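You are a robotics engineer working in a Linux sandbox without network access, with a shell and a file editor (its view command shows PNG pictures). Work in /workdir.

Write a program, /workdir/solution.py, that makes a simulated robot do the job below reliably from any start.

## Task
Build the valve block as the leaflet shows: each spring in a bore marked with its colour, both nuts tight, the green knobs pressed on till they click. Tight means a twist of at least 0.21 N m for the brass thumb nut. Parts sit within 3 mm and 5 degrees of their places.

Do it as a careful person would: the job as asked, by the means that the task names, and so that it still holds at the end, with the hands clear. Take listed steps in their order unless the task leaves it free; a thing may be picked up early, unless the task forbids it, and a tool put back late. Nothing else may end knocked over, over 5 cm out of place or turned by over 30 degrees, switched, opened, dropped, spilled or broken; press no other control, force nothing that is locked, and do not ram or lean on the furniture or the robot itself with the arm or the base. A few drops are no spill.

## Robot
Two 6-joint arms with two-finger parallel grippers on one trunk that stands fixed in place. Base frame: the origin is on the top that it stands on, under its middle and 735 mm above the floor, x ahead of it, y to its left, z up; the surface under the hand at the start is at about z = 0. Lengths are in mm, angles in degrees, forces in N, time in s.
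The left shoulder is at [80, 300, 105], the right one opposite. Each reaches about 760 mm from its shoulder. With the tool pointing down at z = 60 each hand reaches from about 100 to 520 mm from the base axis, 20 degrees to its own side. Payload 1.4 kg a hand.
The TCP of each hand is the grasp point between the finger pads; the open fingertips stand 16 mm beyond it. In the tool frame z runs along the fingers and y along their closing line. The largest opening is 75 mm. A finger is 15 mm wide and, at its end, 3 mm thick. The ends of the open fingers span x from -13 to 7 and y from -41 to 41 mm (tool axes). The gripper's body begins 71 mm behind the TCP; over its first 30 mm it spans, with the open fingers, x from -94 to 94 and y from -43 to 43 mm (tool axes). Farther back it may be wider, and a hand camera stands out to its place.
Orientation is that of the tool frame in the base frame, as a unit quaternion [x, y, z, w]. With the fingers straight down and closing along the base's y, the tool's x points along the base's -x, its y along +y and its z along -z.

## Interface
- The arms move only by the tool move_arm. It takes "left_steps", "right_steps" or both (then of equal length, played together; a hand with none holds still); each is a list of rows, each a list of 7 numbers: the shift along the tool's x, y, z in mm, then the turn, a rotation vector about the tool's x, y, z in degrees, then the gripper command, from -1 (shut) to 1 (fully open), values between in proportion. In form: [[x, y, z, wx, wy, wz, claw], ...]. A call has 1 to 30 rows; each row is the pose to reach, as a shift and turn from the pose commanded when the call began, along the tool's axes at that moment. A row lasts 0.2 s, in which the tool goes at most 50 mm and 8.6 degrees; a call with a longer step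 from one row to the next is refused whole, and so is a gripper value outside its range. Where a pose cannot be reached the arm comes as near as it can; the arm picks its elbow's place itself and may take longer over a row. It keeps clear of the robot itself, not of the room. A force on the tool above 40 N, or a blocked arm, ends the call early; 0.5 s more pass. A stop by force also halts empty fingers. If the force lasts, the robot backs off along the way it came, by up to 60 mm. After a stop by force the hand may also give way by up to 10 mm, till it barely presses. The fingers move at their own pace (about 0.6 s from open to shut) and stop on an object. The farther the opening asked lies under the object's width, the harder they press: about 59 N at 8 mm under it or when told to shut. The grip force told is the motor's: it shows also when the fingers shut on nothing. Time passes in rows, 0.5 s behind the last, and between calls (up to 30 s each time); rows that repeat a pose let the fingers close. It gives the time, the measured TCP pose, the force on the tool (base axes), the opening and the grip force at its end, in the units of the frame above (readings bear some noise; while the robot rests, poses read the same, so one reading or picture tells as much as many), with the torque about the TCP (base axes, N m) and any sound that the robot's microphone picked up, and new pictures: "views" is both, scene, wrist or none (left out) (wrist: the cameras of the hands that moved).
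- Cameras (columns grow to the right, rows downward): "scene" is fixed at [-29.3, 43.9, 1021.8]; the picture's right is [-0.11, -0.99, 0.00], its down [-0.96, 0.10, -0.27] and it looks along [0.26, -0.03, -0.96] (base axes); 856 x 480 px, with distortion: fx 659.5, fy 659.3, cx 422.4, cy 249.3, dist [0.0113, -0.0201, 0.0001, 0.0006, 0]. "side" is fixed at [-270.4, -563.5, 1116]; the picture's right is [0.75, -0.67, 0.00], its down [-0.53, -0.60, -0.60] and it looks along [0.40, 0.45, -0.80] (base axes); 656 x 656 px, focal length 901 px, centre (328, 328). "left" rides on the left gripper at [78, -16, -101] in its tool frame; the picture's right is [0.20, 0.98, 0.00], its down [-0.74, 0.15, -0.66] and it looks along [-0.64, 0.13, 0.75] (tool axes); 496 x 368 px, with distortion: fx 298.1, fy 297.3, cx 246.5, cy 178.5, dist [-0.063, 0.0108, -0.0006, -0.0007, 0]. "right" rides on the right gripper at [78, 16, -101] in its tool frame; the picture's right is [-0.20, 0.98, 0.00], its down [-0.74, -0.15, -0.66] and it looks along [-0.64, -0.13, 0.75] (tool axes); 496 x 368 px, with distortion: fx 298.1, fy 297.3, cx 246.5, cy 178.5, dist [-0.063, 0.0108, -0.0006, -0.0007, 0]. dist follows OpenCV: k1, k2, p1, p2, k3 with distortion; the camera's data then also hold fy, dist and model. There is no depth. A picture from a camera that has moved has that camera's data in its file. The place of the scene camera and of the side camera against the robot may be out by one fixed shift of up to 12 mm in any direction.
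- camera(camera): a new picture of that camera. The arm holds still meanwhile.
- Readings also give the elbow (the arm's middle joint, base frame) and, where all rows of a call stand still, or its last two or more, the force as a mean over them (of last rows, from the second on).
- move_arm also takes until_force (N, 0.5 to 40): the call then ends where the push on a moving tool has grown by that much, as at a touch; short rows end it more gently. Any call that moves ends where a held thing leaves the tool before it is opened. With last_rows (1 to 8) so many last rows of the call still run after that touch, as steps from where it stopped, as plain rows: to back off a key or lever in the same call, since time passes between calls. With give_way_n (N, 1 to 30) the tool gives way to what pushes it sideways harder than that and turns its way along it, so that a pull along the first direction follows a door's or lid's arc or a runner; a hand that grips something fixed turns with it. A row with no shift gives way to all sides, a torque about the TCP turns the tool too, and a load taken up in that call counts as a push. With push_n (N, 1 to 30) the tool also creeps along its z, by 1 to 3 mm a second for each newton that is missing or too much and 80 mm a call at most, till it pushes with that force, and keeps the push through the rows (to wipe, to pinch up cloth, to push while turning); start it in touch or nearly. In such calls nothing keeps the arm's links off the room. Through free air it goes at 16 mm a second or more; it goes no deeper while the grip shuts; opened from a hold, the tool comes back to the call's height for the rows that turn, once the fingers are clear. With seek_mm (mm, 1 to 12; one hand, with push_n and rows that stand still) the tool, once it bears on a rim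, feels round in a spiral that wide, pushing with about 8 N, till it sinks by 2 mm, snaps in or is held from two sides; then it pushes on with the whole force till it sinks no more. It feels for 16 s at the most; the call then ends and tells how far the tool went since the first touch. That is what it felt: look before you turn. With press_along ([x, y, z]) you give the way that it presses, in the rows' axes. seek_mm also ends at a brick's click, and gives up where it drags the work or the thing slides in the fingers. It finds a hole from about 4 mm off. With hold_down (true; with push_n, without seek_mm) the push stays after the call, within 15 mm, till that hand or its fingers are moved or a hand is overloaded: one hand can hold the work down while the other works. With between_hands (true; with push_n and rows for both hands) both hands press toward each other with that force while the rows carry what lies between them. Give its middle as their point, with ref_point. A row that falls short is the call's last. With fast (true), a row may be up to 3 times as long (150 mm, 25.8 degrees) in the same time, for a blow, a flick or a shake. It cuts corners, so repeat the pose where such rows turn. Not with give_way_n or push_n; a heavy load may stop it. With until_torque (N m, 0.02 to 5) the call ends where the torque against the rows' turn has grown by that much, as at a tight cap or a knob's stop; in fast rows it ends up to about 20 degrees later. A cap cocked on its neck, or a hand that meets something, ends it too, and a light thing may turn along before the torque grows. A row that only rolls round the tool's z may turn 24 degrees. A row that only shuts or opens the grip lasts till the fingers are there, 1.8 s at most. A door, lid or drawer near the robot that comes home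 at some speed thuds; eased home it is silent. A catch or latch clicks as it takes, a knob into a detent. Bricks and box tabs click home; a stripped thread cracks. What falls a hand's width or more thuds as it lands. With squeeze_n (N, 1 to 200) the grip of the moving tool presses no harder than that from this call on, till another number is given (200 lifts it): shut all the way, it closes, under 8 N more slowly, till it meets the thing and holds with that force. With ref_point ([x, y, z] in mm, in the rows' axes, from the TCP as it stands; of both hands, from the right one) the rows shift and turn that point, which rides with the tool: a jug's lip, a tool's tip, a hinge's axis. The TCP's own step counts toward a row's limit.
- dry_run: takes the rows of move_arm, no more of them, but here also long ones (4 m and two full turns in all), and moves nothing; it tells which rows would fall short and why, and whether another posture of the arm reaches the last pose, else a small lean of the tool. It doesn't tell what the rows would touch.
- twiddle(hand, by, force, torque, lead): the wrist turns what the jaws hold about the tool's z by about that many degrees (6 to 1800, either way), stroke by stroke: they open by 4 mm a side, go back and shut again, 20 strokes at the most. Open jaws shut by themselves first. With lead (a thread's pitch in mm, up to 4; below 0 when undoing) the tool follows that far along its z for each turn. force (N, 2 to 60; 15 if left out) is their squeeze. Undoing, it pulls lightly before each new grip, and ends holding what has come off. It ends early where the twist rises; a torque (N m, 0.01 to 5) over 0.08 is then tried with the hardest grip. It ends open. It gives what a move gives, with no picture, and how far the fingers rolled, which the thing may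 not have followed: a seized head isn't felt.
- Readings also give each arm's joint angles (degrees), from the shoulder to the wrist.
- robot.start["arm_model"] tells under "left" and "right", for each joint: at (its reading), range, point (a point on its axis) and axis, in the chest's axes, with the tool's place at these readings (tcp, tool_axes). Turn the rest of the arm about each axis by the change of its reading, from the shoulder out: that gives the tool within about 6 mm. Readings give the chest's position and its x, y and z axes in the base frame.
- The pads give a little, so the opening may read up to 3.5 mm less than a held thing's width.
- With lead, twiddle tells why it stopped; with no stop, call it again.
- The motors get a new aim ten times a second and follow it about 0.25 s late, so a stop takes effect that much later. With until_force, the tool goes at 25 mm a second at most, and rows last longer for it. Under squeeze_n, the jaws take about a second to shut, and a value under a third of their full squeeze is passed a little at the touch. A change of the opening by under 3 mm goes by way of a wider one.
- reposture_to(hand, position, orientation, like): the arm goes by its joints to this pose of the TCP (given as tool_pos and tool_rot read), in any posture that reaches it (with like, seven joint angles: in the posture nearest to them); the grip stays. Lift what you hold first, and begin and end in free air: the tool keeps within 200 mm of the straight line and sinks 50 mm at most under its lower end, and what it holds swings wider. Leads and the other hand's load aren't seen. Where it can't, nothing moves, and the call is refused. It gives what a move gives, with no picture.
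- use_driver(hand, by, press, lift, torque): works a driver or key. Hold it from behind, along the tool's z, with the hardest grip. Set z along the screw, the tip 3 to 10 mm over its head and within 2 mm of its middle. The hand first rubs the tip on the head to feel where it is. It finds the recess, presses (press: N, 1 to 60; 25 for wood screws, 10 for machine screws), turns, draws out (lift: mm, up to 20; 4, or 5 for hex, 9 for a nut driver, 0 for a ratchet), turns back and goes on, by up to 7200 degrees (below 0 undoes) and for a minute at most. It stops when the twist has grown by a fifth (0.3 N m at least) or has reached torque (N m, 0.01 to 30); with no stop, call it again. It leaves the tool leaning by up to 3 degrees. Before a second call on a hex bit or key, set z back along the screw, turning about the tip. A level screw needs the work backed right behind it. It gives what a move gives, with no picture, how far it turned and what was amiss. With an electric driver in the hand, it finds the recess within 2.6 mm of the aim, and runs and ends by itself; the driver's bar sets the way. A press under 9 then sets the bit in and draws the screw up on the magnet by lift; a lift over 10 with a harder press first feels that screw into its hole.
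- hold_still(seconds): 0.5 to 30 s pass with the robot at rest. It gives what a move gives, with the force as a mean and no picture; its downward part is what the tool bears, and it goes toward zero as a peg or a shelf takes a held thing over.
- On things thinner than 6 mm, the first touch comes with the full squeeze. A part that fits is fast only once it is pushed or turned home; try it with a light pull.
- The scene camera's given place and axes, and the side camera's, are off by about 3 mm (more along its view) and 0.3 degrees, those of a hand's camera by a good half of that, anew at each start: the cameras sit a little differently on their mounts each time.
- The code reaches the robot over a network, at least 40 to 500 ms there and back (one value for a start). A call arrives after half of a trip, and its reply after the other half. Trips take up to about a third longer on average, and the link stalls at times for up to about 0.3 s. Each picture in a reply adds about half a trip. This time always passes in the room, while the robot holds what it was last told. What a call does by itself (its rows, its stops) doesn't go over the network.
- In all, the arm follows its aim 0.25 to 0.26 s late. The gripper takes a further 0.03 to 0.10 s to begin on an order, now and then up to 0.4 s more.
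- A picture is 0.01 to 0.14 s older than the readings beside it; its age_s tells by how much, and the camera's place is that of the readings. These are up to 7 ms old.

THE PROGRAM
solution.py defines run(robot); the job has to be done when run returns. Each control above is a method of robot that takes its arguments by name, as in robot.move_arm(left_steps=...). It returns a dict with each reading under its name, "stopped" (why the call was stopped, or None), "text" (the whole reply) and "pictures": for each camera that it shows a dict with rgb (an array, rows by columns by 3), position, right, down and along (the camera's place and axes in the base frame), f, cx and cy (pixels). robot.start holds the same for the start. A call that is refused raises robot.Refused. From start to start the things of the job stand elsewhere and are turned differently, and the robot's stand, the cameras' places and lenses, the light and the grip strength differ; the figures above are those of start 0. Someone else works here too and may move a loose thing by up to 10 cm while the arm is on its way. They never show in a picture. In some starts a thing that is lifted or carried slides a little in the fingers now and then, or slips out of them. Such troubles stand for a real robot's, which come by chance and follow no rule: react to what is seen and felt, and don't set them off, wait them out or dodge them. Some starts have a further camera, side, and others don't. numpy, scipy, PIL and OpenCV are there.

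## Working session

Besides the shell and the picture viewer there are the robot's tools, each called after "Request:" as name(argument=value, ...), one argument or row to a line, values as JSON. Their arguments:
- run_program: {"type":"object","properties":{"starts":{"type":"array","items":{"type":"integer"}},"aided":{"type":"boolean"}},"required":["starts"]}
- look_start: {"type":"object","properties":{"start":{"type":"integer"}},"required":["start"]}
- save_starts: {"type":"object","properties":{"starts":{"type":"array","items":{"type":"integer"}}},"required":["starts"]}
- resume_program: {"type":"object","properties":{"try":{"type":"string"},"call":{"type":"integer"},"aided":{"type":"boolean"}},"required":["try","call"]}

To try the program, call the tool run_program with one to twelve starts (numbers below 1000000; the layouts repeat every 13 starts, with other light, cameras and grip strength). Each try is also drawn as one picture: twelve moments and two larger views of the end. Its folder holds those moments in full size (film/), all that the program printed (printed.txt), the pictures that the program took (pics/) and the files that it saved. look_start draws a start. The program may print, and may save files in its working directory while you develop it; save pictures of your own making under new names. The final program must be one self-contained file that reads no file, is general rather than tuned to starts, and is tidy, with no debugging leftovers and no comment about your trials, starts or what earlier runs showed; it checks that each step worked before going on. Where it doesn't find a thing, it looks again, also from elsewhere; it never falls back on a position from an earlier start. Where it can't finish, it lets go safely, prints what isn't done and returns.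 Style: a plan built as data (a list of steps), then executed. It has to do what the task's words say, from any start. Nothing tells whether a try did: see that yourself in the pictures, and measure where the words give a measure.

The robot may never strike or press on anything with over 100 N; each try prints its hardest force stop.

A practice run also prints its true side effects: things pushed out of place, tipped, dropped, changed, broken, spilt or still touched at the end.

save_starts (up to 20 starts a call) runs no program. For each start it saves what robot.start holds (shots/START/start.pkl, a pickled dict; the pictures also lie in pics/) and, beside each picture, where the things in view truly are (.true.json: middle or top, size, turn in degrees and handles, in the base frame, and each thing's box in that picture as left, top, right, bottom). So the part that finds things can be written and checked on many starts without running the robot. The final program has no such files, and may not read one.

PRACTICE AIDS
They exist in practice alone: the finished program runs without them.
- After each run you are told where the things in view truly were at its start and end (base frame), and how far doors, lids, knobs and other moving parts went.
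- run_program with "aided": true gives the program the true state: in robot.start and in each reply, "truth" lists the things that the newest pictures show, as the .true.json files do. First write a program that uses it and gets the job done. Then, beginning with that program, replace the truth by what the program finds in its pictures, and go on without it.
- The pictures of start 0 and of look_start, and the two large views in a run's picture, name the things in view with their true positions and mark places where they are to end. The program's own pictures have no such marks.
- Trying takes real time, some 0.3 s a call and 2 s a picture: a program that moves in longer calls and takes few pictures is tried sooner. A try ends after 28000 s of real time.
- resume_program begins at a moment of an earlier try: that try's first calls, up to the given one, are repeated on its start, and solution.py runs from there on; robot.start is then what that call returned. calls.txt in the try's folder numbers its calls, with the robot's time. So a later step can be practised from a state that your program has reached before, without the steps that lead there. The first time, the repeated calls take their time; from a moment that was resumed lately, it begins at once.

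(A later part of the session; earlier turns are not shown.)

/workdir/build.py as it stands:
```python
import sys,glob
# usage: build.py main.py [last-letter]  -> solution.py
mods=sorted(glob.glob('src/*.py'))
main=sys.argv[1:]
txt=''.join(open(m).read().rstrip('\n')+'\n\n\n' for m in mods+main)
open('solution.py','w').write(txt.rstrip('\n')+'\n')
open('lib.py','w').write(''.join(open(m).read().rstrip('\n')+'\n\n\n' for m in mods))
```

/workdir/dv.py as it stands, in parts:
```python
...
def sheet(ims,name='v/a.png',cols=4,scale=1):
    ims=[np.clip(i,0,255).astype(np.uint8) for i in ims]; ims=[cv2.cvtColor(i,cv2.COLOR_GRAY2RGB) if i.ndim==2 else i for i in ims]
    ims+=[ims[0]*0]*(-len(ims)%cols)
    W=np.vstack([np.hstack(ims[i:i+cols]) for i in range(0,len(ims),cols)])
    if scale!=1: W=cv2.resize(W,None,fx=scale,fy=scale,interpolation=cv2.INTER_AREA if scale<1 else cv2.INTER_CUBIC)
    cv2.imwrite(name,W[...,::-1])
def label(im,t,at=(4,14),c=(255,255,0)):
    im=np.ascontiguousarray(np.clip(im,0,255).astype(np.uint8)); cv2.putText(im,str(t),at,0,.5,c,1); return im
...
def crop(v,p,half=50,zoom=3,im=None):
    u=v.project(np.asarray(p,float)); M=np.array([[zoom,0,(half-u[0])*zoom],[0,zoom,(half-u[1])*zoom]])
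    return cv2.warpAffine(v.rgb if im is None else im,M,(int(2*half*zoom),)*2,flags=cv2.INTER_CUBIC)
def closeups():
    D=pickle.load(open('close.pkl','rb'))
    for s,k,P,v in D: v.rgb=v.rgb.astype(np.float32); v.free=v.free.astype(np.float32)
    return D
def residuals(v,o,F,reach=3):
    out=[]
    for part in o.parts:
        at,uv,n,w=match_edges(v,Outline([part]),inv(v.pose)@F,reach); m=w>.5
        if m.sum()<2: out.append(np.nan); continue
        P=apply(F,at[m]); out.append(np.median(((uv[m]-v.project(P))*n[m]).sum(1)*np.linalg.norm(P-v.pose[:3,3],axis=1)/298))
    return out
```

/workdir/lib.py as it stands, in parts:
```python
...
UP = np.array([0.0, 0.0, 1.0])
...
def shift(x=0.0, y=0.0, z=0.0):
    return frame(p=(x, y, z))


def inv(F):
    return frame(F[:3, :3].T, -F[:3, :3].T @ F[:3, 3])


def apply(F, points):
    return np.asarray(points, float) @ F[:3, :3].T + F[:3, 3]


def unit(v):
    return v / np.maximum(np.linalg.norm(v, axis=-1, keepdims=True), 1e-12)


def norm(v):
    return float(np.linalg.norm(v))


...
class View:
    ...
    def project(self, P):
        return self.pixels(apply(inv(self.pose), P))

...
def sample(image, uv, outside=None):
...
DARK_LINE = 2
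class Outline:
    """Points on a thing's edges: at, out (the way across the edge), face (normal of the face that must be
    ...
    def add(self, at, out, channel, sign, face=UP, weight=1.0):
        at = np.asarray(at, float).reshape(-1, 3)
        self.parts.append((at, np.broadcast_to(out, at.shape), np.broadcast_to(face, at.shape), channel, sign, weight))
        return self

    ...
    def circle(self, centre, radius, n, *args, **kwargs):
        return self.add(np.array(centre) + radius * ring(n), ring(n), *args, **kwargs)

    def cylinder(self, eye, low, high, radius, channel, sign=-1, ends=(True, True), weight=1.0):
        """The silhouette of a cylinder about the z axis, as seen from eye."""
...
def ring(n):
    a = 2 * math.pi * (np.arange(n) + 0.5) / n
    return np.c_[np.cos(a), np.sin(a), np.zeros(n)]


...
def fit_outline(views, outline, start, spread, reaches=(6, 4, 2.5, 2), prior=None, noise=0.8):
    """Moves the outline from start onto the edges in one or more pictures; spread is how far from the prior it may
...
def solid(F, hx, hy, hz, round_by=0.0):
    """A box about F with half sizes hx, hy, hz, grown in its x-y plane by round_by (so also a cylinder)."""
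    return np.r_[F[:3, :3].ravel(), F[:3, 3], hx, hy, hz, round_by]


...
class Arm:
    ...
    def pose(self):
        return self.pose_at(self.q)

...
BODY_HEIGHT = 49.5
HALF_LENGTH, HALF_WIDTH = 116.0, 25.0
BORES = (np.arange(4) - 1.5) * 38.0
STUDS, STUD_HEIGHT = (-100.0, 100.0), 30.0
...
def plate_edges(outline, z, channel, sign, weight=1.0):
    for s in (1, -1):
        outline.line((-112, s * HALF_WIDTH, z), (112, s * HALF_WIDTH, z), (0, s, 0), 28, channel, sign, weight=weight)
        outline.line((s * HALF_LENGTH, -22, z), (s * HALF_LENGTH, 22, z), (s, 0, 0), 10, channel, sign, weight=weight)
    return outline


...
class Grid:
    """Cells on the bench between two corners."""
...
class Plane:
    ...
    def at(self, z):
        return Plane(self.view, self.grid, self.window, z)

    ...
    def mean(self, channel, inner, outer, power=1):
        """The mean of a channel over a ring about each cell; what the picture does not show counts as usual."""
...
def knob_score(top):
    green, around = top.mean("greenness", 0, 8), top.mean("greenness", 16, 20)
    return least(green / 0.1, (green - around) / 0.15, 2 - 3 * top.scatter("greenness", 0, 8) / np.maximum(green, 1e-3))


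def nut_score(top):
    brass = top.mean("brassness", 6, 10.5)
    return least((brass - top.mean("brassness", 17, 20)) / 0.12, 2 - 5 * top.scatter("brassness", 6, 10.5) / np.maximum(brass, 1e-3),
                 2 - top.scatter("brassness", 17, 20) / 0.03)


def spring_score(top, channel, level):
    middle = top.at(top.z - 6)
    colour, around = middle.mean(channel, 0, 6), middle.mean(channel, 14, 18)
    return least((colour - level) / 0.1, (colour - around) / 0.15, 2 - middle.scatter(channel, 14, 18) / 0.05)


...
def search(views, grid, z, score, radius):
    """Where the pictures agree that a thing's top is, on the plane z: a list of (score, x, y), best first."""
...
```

View /workdir/start0/pics/000_scene.png

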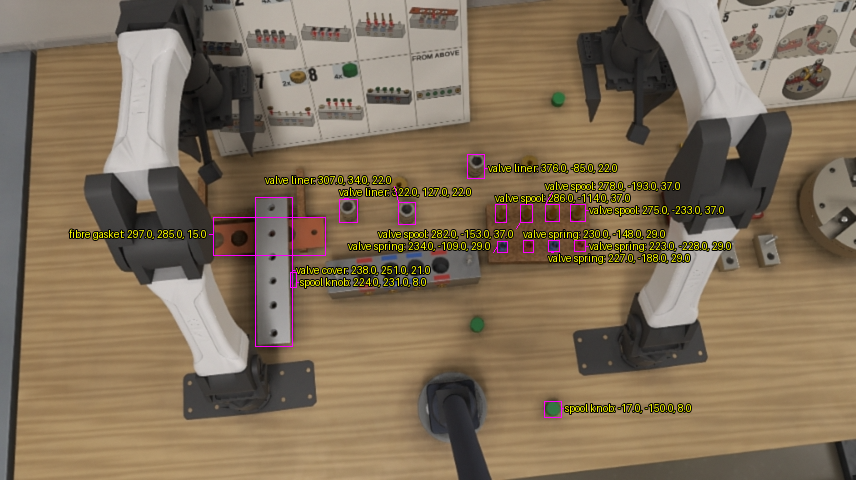

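```bash
cd /workdir && cat > t26.py <<'E'
from dv import *
D=closeups()
ims=[]
for s,k,P,v in D:
    if k in('gasket','cover') and s in (10,11,8):
        z={'gasket':16,'cover':12}[k]
        F=P.copy(); F[2,3]=z
        o=plate_edges(Outline(),0,'red' if k=='gasket' else 'warmth',-1 if k=='gasket' else 1)
        f=fit_outline(v,o,F,(10,10,1,.01,.01,.1),(10,7,4,2.5,2))
        print(s,k,f.share,f.count,f.pose[:3,3])
        if f.share<.3: continue
        x=np.arange(-125,125,1/3.); y=np.arange(-32,32,1/3.)
        Q=np.stack(np.broadcast_arrays(x[None],y[:,None],0.),-1)
        im=np.ascontiguousarray(sample(v.rgb,v.project(apply(f.pose,Q)),0.).clip(0,255).astype(np.uint8))
        for c in list(BORES)+list(STUDS):
            for r in ((5,10) if k=='gasket' else (4,)):
                for u in ring(16)*r: cv2.circle(im,(int((c+u[0]+125)*3+.5),int((u[1]+32)*3+.5)),0,(255,255,0),-1)
        ims.append(im)
sheet(ims[:10],cols=2)
E
python3 t26.py
```

```text
8 gasket 0.9324324324324325 69 [334.54 187.19  15.1 ]
8 gasket 1.0 40 [334.55 187.99  15.78]
8 cover 0.0 0 [-130. -740.   12.]
8 cover 0.0 0 [-130. -740.   12.]
10 gasket 1.0 65 [343.39 537.51  17.19]
10 gasket 0.9821428571428571 55 [344.75 537.55  16.61]
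10 cover 0.9545454545454546 42 [146.51 532.5   13.04]
10 cover 1.0 47 [148.16 529.15  13.2 ]
11 gasket 1.0 70 [350.34 329.19  14.9 ]
11 gasket 1.0 42 [350.95 328.71  15.83]
11 cover 1.0 44 [263.85 353.07  12.26]
11 cover 1.0 68 [264.58 352.47  11.62]
```

View /workdir/v/a.png

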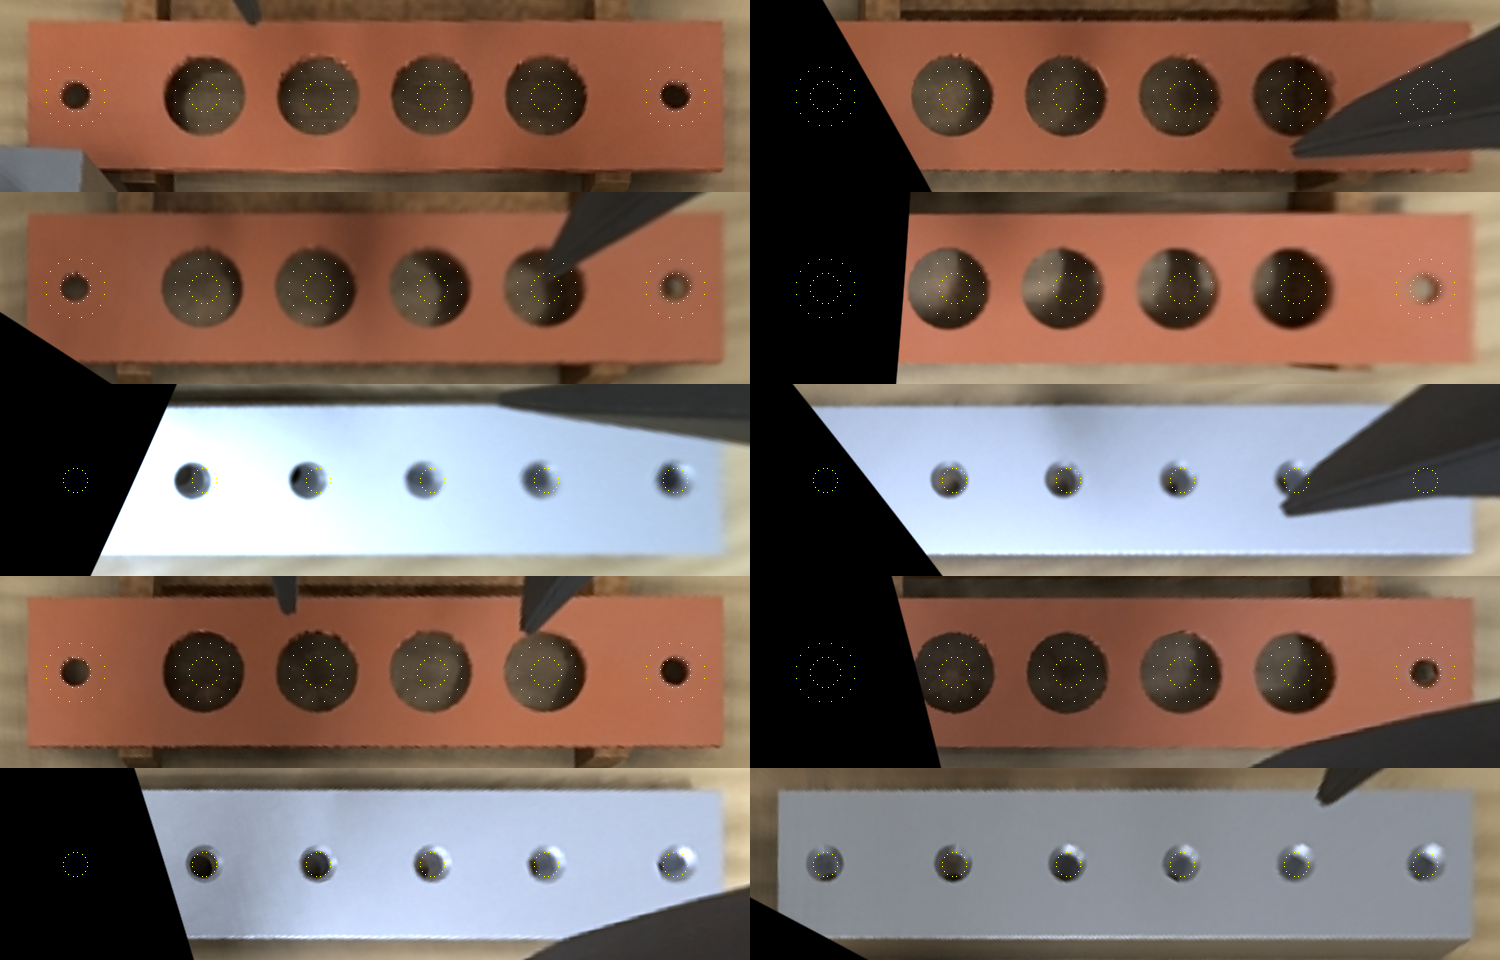

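```bash
cd /workdir && cat > src/h_parts.py <<'E'
# ---------------------------------------------------------------- the parts
# A part's frame lies in the middle of its foot, z up.

def liner_outline(eye):
    front = ring(40)[ring(40) @ unit(eye * (1, 1, 0)) > 0.3]
    outline = Outline()
    for z in (6.0, 22.0, 38.0):
        outline.add(12.5 * front + z * UP, UP, "light", DARK_LINE, front)
    return outline.circle((0, 0, 44), 8.3, 24, "light", 1).circle((0, 0, 44), 12.2, 30, "warmth", 1)


def spool_outline(eye):
    return Outline().cylinder(eye, 26, 62.2, 3.6, "brass", ends=(False, True)).cylinder(eye, 0.5, 24.5, 7.4, "brass", weight=0.5)


def gasket_outline(eye):
    outline = plate_edges(Outline(), 1.5, "red", -1)
    for x in BORES:
        outline.circle((x, 0, 1.5), 13.3, 24, "red", 1)
    for x in STUDS:
        outline.circle((x, 0, 1.5), 4.6, 12, "red", 1)
    return outline


def cover_outline(eye):
    outline = plate_edges(Outline(), 12.0, "sheen", -1)
    for x in (*BORES, *STUDS):
        outline.circle((x, 0, 12.0), 5.9, 14, "light", 0)
    return outline


class Kind:
    """steps: (height of the top, radius) of each round section, or None for a plate; rest: where its foot lies when
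    it waits; score: how a picture laid on the plane of its top is judged; tips: how far above its foot the
    fingertips hold it, with that squeeze; mouth: how far above the body's top its foot meets its seat's rim."""

    def __init__(self, name, count, height, weight, steps, rest, score, outline, tips, squeeze, mouth):
        self.name, self.count, self.height, self.weight, self.steps = name, count, height, weight, steps
        self.rest, self.score, self.outline, self.tips, self.squeeze, self.mouth = rest, score, outline, tips, squeeze, mouth
        self.radius = max(r for _, r in steps) if steps else HALF_WIDTH
        self.width = 2 * steps[-1][1] if steps else 2 * HALF_WIDTH


def spring_kind(colour, level):
    return Kind(colour + " spring", 2, 18.0, 0.0, [(18.0, 7.0)], 20.0, lambda top: spring_score(top, colour + "ness", level),
                lambda eye: Outline().cylinder(eye, 0.5, 16, 6.85, colour), 9.0, 15.0, 0.0)


STEM_TOP = 37.0
KINDS = {kind.name: kind for kind in (
    Kind("liner", 4, 44.0, 0.8, [(44.0, 12.5)], 0.0, liner_score, liner_outline, 28.0, 50.0, 0.0),
    spring_kind("red", 0.15), spring_kind("blue", 0.0),
    Kind("spool", 4, 63.0, 0.4, [(25.0, 7.5), (63.0, 3.5)], 5.0, spool_score, spool_outline, 40.0, 40.0, 0.0),
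    Kind("gasket", 1, 2.0, 0.3, None, 14.0, None, gasket_outline, -2.5, 25.0, STUD_HEIGHT),
    Kind("cover", 1, 12.0, 3.0, None, 0.0, None, cover_outline, 2.5, 60.0, STEM_TOP),
    Kind("nut", 2, 10.0, 0.3, [(10.0, 14.0)], 0.0, lambda top: nut_score(top.at(top.z - 2)),
         lambda eye: Outline().cylinder(eye, 1, 9.5, 13.9, "brass"), 2.5, 40.0, STUD_HEIGHT),
    Kind("knob", 4, 15.0, 0.1, [(15.0, 11.0)], 0.0, lambda top: knob_score(top.at(top.z - 6)),
         lambda eye: Outline().cylinder(eye, 0.3, 13.2, 10.75, "green"), 3.0, 50.0, STEM_TOP))}


class Part:
    def __init__(self, kind, pose):
        self.kind, self.pose, self.weight = kind, pose, kind.weight
        self.seat = None

    @property
    def middle(self):
        return apply(self.pose, (0, 0, self.kind.height / 2))

    def solids(self):
        if not self.kind.steps:
            return [solid(self.pose @ shift(z=self.kind.height / 2), HALF_LENGTH, HALF_WIDTH, self.kind.height / 2)]
        return [solid(self.pose @ shift(z=top / 2), 0, 0, top / 2, radius) for top, radius in self.kind.steps]

    def balls(self):
        """Points on its skin, in its own frame, as balls of no size."""
        if self.kind.steps:
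            points = np.vstack([ring(8) * radius + (0, 0, z) for top, radius in self.kind.steps for z in (0, top / 2, top)])
        else:
            points = np.array([(x, y, z) for x in np.linspace(-HALF_LENGTH, HALF_LENGTH, 15)
                               for y in (-HALF_WIDTH, 0, HALF_WIDTH) for z in (0, self.kind.height)])
        return np.c_[points, np.zeros(len(points))]


class Body:
    """The valve body, and the colour that each bore is marked with."""

    def __init__(self, pose, colours):
        self.pose, self.colours = pose, colours

    def solids(self):
        return [solid(self.pose @ shift(z=-BODY_HEIGHT / 2), HALF_LENGTH, HALF_WIDTH + 3, BODY_HEIGHT / 2)] + [
            solid(self.pose @ shift(x, 0, STUD_HEIGHT / 2), 0, 0, STUD_HEIGHT / 2, 4.0) for x in STUDS]
E
python3 build.py; cat > t27.py <<'E'
from dv import *
D=closeups()
ims=[]
for s,k,P,v in D:
    K=KINDS[k]
    if s not in (0,4,11): continue
    if K.steps:
        G=Grid(P[:2,3]-40,P[:2,3]+40,1.)
        hits=search([v],G,K.rest+K.height,K.score,K.radius)
        hits=[h for h in hits if norm(np.array(h[1:])-P[:2,3])<15]
        F=shift(*hits[0][1:],K.rest) if hits else P
        f=fit_outline(v,K.outline,F,(5,5,1,.01,.01,.01),(6,4,2.5,2))
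        im=np.ascontiguousarray(np.clip(crop(v,apply(f.pose,(0,0,K.height/2)),55,2),0,255).astype(np.uint8))
        u0=v.project(apply(f.pose,(0,0,K.height/2)))
        for part in K.outline(apply(inv(f.pose),v.pose[:3,3])).parts:
            for u in v.project(apply(f.pose,part[0])): cv2.circle(im,tuple(int(a) for a in (u-u0+55)*2+.5),0,(255,255,0),-1)
        ims.append(label(im,'%.2f %d s%.2f'%(f.share,f.count,hits[0][0] if hits else 0)))
        print(s,k,'%.2f %d'%(f.share,f.count),f.pose[:3,3],f.pose[:3,3]-F[:3,3])
sheet(ims[:42],cols=7)
E
python3 t27.py
```

```text
0 liner 0.54 52 [225.59 391.36  -1.41] [ 1.59 -1.64 -1.41]
0 liner 0.47 45 [226.22 390.09  -1.37] [ 1.22  2.09 -1.37]
0 liner 0.69 70 [307.52  32.95  -2.02] [ 2.52 -3.05 -2.02]
0 liner 0.66 63 [306.36  32.99  -2.12] [ 1.36 -3.01 -2.12]
0 liner 0.51 49 [322.24 127.48  -1.54] [ 2.24 -2.52 -1.54]
0 liner 0.64 65 [322.57 127.    -1.49] [ 3.57  0.   -1.49]
0 nut 0.96 55 [361.26  39.6   -0.14] [ 2.26 -1.4  -0.14]
0 nut 0.93 53 [359.9   39.97  -0.94] [ 0.9  -1.03 -0.94]
0 liner 0.67 68 [374.63 -85.11  -1.23] [ 0.63 -3.11 -1.23]
0 liner 0.74 75 [376.14 -85.45  -1.79] [ 3.14  2.55 -1.79]
0 red spring 1.00 42 [ 221.62 -228.87   19.81] [ 1.62  0.13 -0.19]
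0 red spring 0.88 37 [ 221.49 -228.27   19.66] [ 0.49 -2.27 -0.34]
0 blue spring 1.00 42 [ 233.66 -108.32   19.46] [ 1.66 -1.32 -0.54]
0 blue spring 1.00 42 [ 232.89 -108.32   19.95] [ 0.89  0.68 -0.05]
0 spool 0.36 32 [ 280.35 -156.12    4.88] [ 2.35  2.88 -0.12]
0 spool 0.54 49 [ 281.59 -154.03    4.83] [-0.41 -1.03 -0.17]
0 nut 0.89 51 [ 374.62 -175.09   -0.7 ] [-0.38  0.91 -0.7 ]
0 nut 0.96 55 [ 376.62 -176.32    0.34] [2.62 0.68 0.34]
0 knob 0.88 46 [118.26 -54.22  -0.23] [-0.74 -1.22 -0.23]
0 knob 0.98 51 [119.59 -53.23   0.08] [-2.41 -1.23  0.08]
4 liner 0.64 65 [360.49 397.56  -2.19] [ 3.49 -0.44 -2.19]
4 liner 0.64 61 [359.5  397.43  -1.31] [ 0.5  -2.57 -1.31]
4 liner 0.61 59 [144.38 260.31  -0.69] [ 1.38  1.31 -0.69]
4 liner 0.67 65 [144.5  260.08  -0.47] [ 1.5   1.08 -0.47]
4 liner 0.69 70 [432.09  64.    -1.78] [ 3.09 -1.   -1.78]
4 liner 0.65 64 [432.14  65.7   -1.62] [ 4.14  2.7  -1.62]
4 knob 0.92 48 [132.99  46.77   0.66] [-1.01 -0.23  0.66]
4 knob 0.96 50 [133.22  45.67   0.97] [-1.78  1.67  0.97]
4 liner 0.55 53 [331.58 -35.07  -1.21] [ 0.58 -2.07 -1.21]
4 liner 0.54 52 [330.7  -35.13  -1.33] [ 2.7   0.87 -1.33]
4 red spring 1.00 42 [ 263.44 -287.75   19.43] [ 1.44 -0.75 -0.57]
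4 red spring 1.00 42 [ 263.48 -287.01   19.79] [ 0.48 -2.01 -0.21]
4 blue spring 1.00 42 [ 266.19 -246.21   19.78] [ 0.19 -1.21 -0.22]
4 blue spring 1.00 42 [ 266.59 -246.65   19.65] [ 2.59  0.35 -0.35]
4 spool 0.58 52 [ 314.05 -291.45    5.3 ] [ 4.05 -0.45  0.3 ]
4 spool 0.57 51 [ 314.93 -288.88    5.32] [ 0.93 -2.88  0.32]
4 nut 0.86 49 [191.75 -55.46  -0.11] [ 0.75 -0.46 -0.11]
4 nut 0.96 55 [193.09 -53.01   1.54] [0.09 0.99 1.54]
4 knob 0.98 51 [ 370.44 -109.92   -1.15] [-0.56  0.08 -1.15]
4 knob 0.90 47 [ 369.43 -109.86   -0.72] [-0.57  0.14 -0.72]
11 liner 0.75 77 [337.53 148.31  -0.91] [-0.47 -2.69 -0.91]
11 liner 0.72 73 [339.84 148.69  -2.21] [ 2.84 -2.31 -2.21]
11 liner 0.67 68 [402.72 141.91  -2.26] [ 3.72 -1.09 -2.26]
11 liner 0.72 73 [401.93 141.81  -2.41] [ 4.93  0.81 -2.41]
11 liner 0.73 74 [347.41  83.77  -2.11] [ 3.41 -0.23 -2.11]
11 liner 0.70 71 [347.99  83.    -2.02] [ 2.99 -2.   -2.02]
11 red spring 0.95 40 [ 234.05 -126.65   19.63] [ 0.05 -4.65 -0.37]
11 red spring 1.00 42 [ 233.97 -126.56   19.57] [ 1.97  1.44 -0.43]
11 blue spring 1.00 42 [ 234.34 -168.02   19.75] [ 1.34  0.98 -0.25]
11 blue spring 1.00 42 [ 233.21 -167.5    19.4 ] [ 1.21 -1.5  -0.6 ]
11 spool 0.54 49 [283.89 -84.63   5.17] [ 3.89 -1.63  0.17]
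11 spool 0.57 51 [285.37 -88.99   5.31] [1.37 2.01 0.31]
11 knob 0.96 50 [ 399.68 -106.75   -2.06] [ 0.68  0.25 -2.06]
11 knob 0.81 42 [ 400.04 -106.75   -2.  ] [ 0.04  0.25 -2.  ]
```

View /workdir/v/a.png

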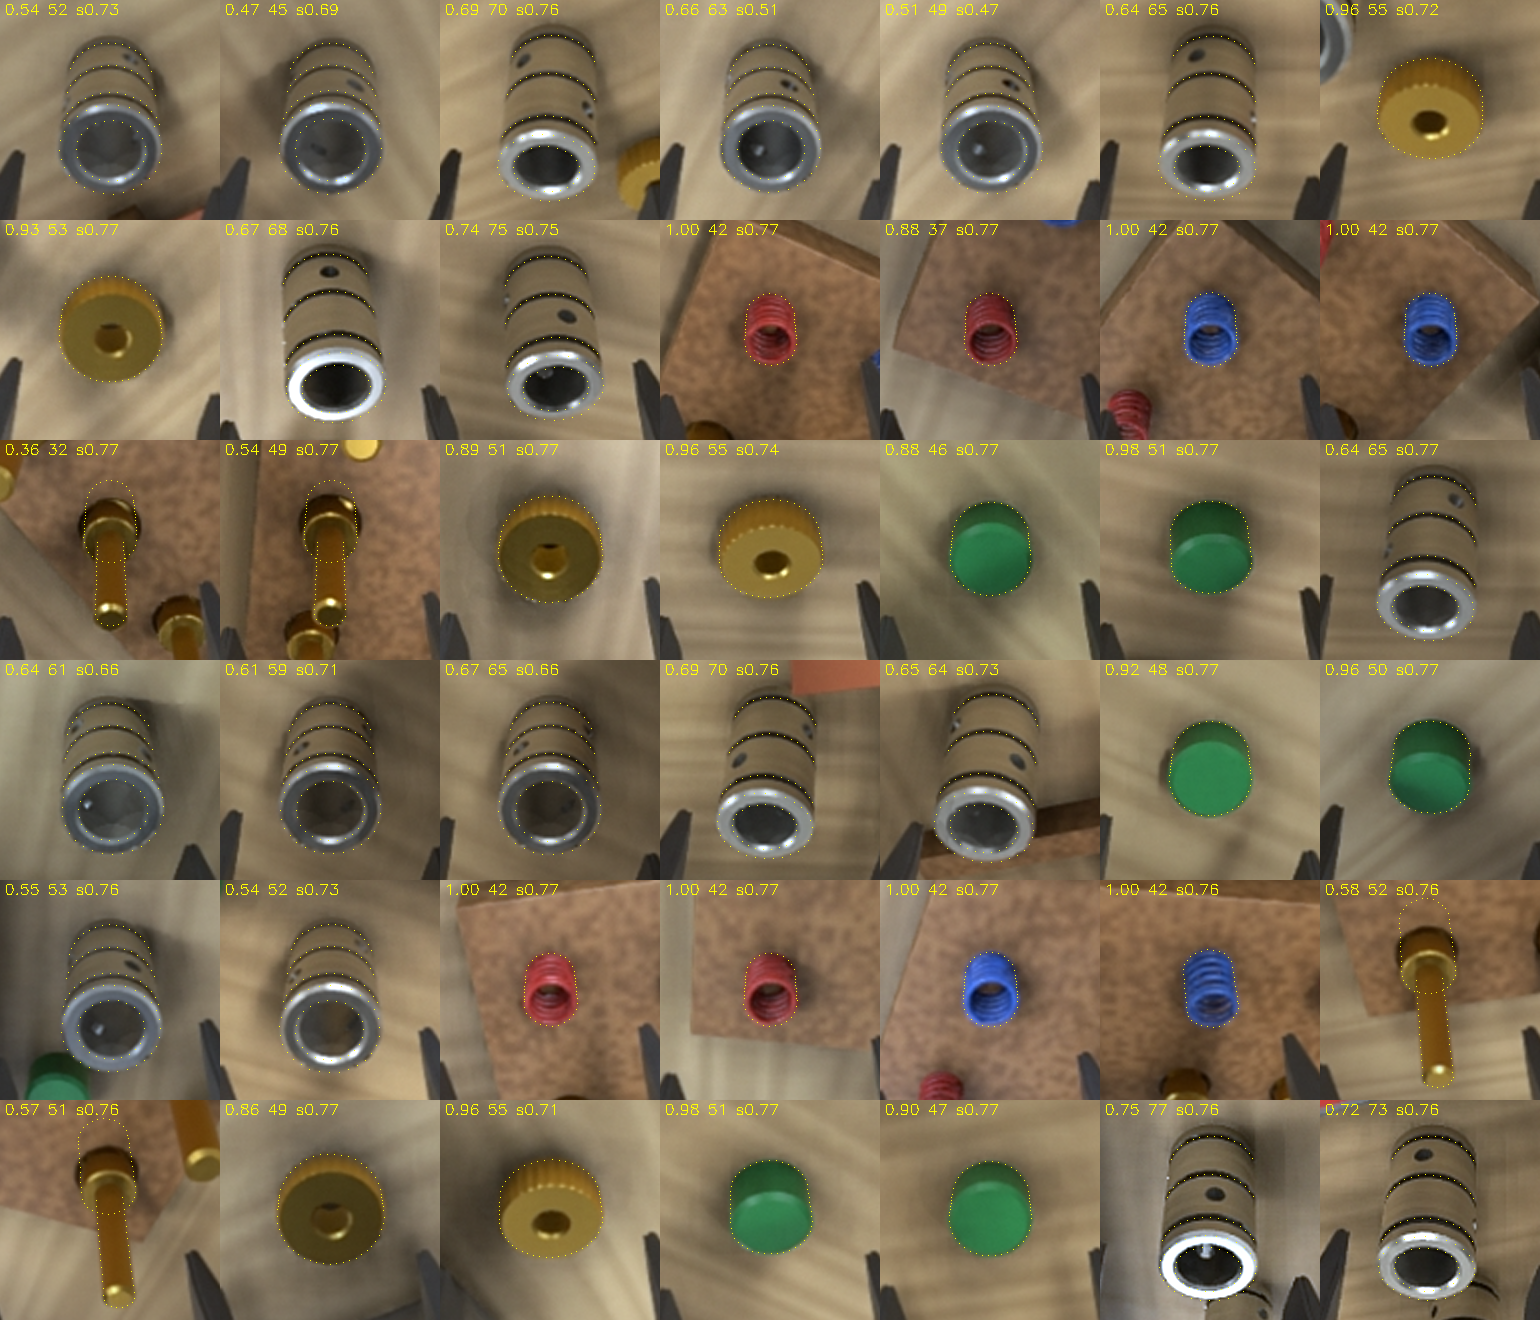

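```bash
cd /workdir && cat > t28.py <<'E'
from dv import *
D=closeups()
# tune liner rim: residual per candidate circle, far half and near half, with pose from rings at z=0
def rings(eye):
    front = ring(40)[ring(40) @ unit(eye * (1, 1, 0)) > 0.3]; o=Outline()
    for z in (6.0, 22.0, 38.0): o.add(12.5 * front + z * UP, UP, "light", DARK_LINE, front)
    return o
R=[]
for s,k,P,v in D:
    if k!='liner': continue
    K=KINDS[k]
    G=Grid(P[:2,3]-40,P[:2,3]+40,1.)
    hits=[h for h in search([v],G,44,K.score,K.radius) if norm(np.array(h[1:])-P[:2,3])<15]
    if not hits: continue
    f=fit_outline(v,K.outline,shift(*hits[0][1:],0),(5,5,.1,.002,.002,.01))
    if f.share<.4: continue
    f=fit_outline(v,rings,f.pose,(5,5,.1,.002,.002,.01),(3,2,2))
    eye=apply(inv(f.pose),v.pose[:3,3]); t=unit(eye*(1,1,0)); o=rings(eye); a=ring(48); c=a@t
    for r,ch,sg in ((8.3,'light',1),(12.2,'warmth',1),(12.2,'sheen',-1)):
        for m in (c>.7,abs(c)<.5,c<-.7): o.add(a[m]*r+44*UP,a[m],ch,sg)
    R.append(residuals(v,o,f.pose,4))
R=np.array(R); print(len(R)); print(np.nanmedian(R,0)); print(np.nanstd(R,0)); print(np.isnan(R).mean(0))
E
python3 t28.py
```

```text
32
[-0.01  0.    0.01  0.8  -0.53 -1.21  1.39 -0.16 -0.97  1.31 -0.23 -0.98]
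[0.1  0.02 0.11 0.3  0.47 0.58 0.26 0.26 0.32 0.22 0.4  0.39]
[0.   0.   0.   0.   0.   0.   0.   0.   0.   0.   0.   0.12]
```

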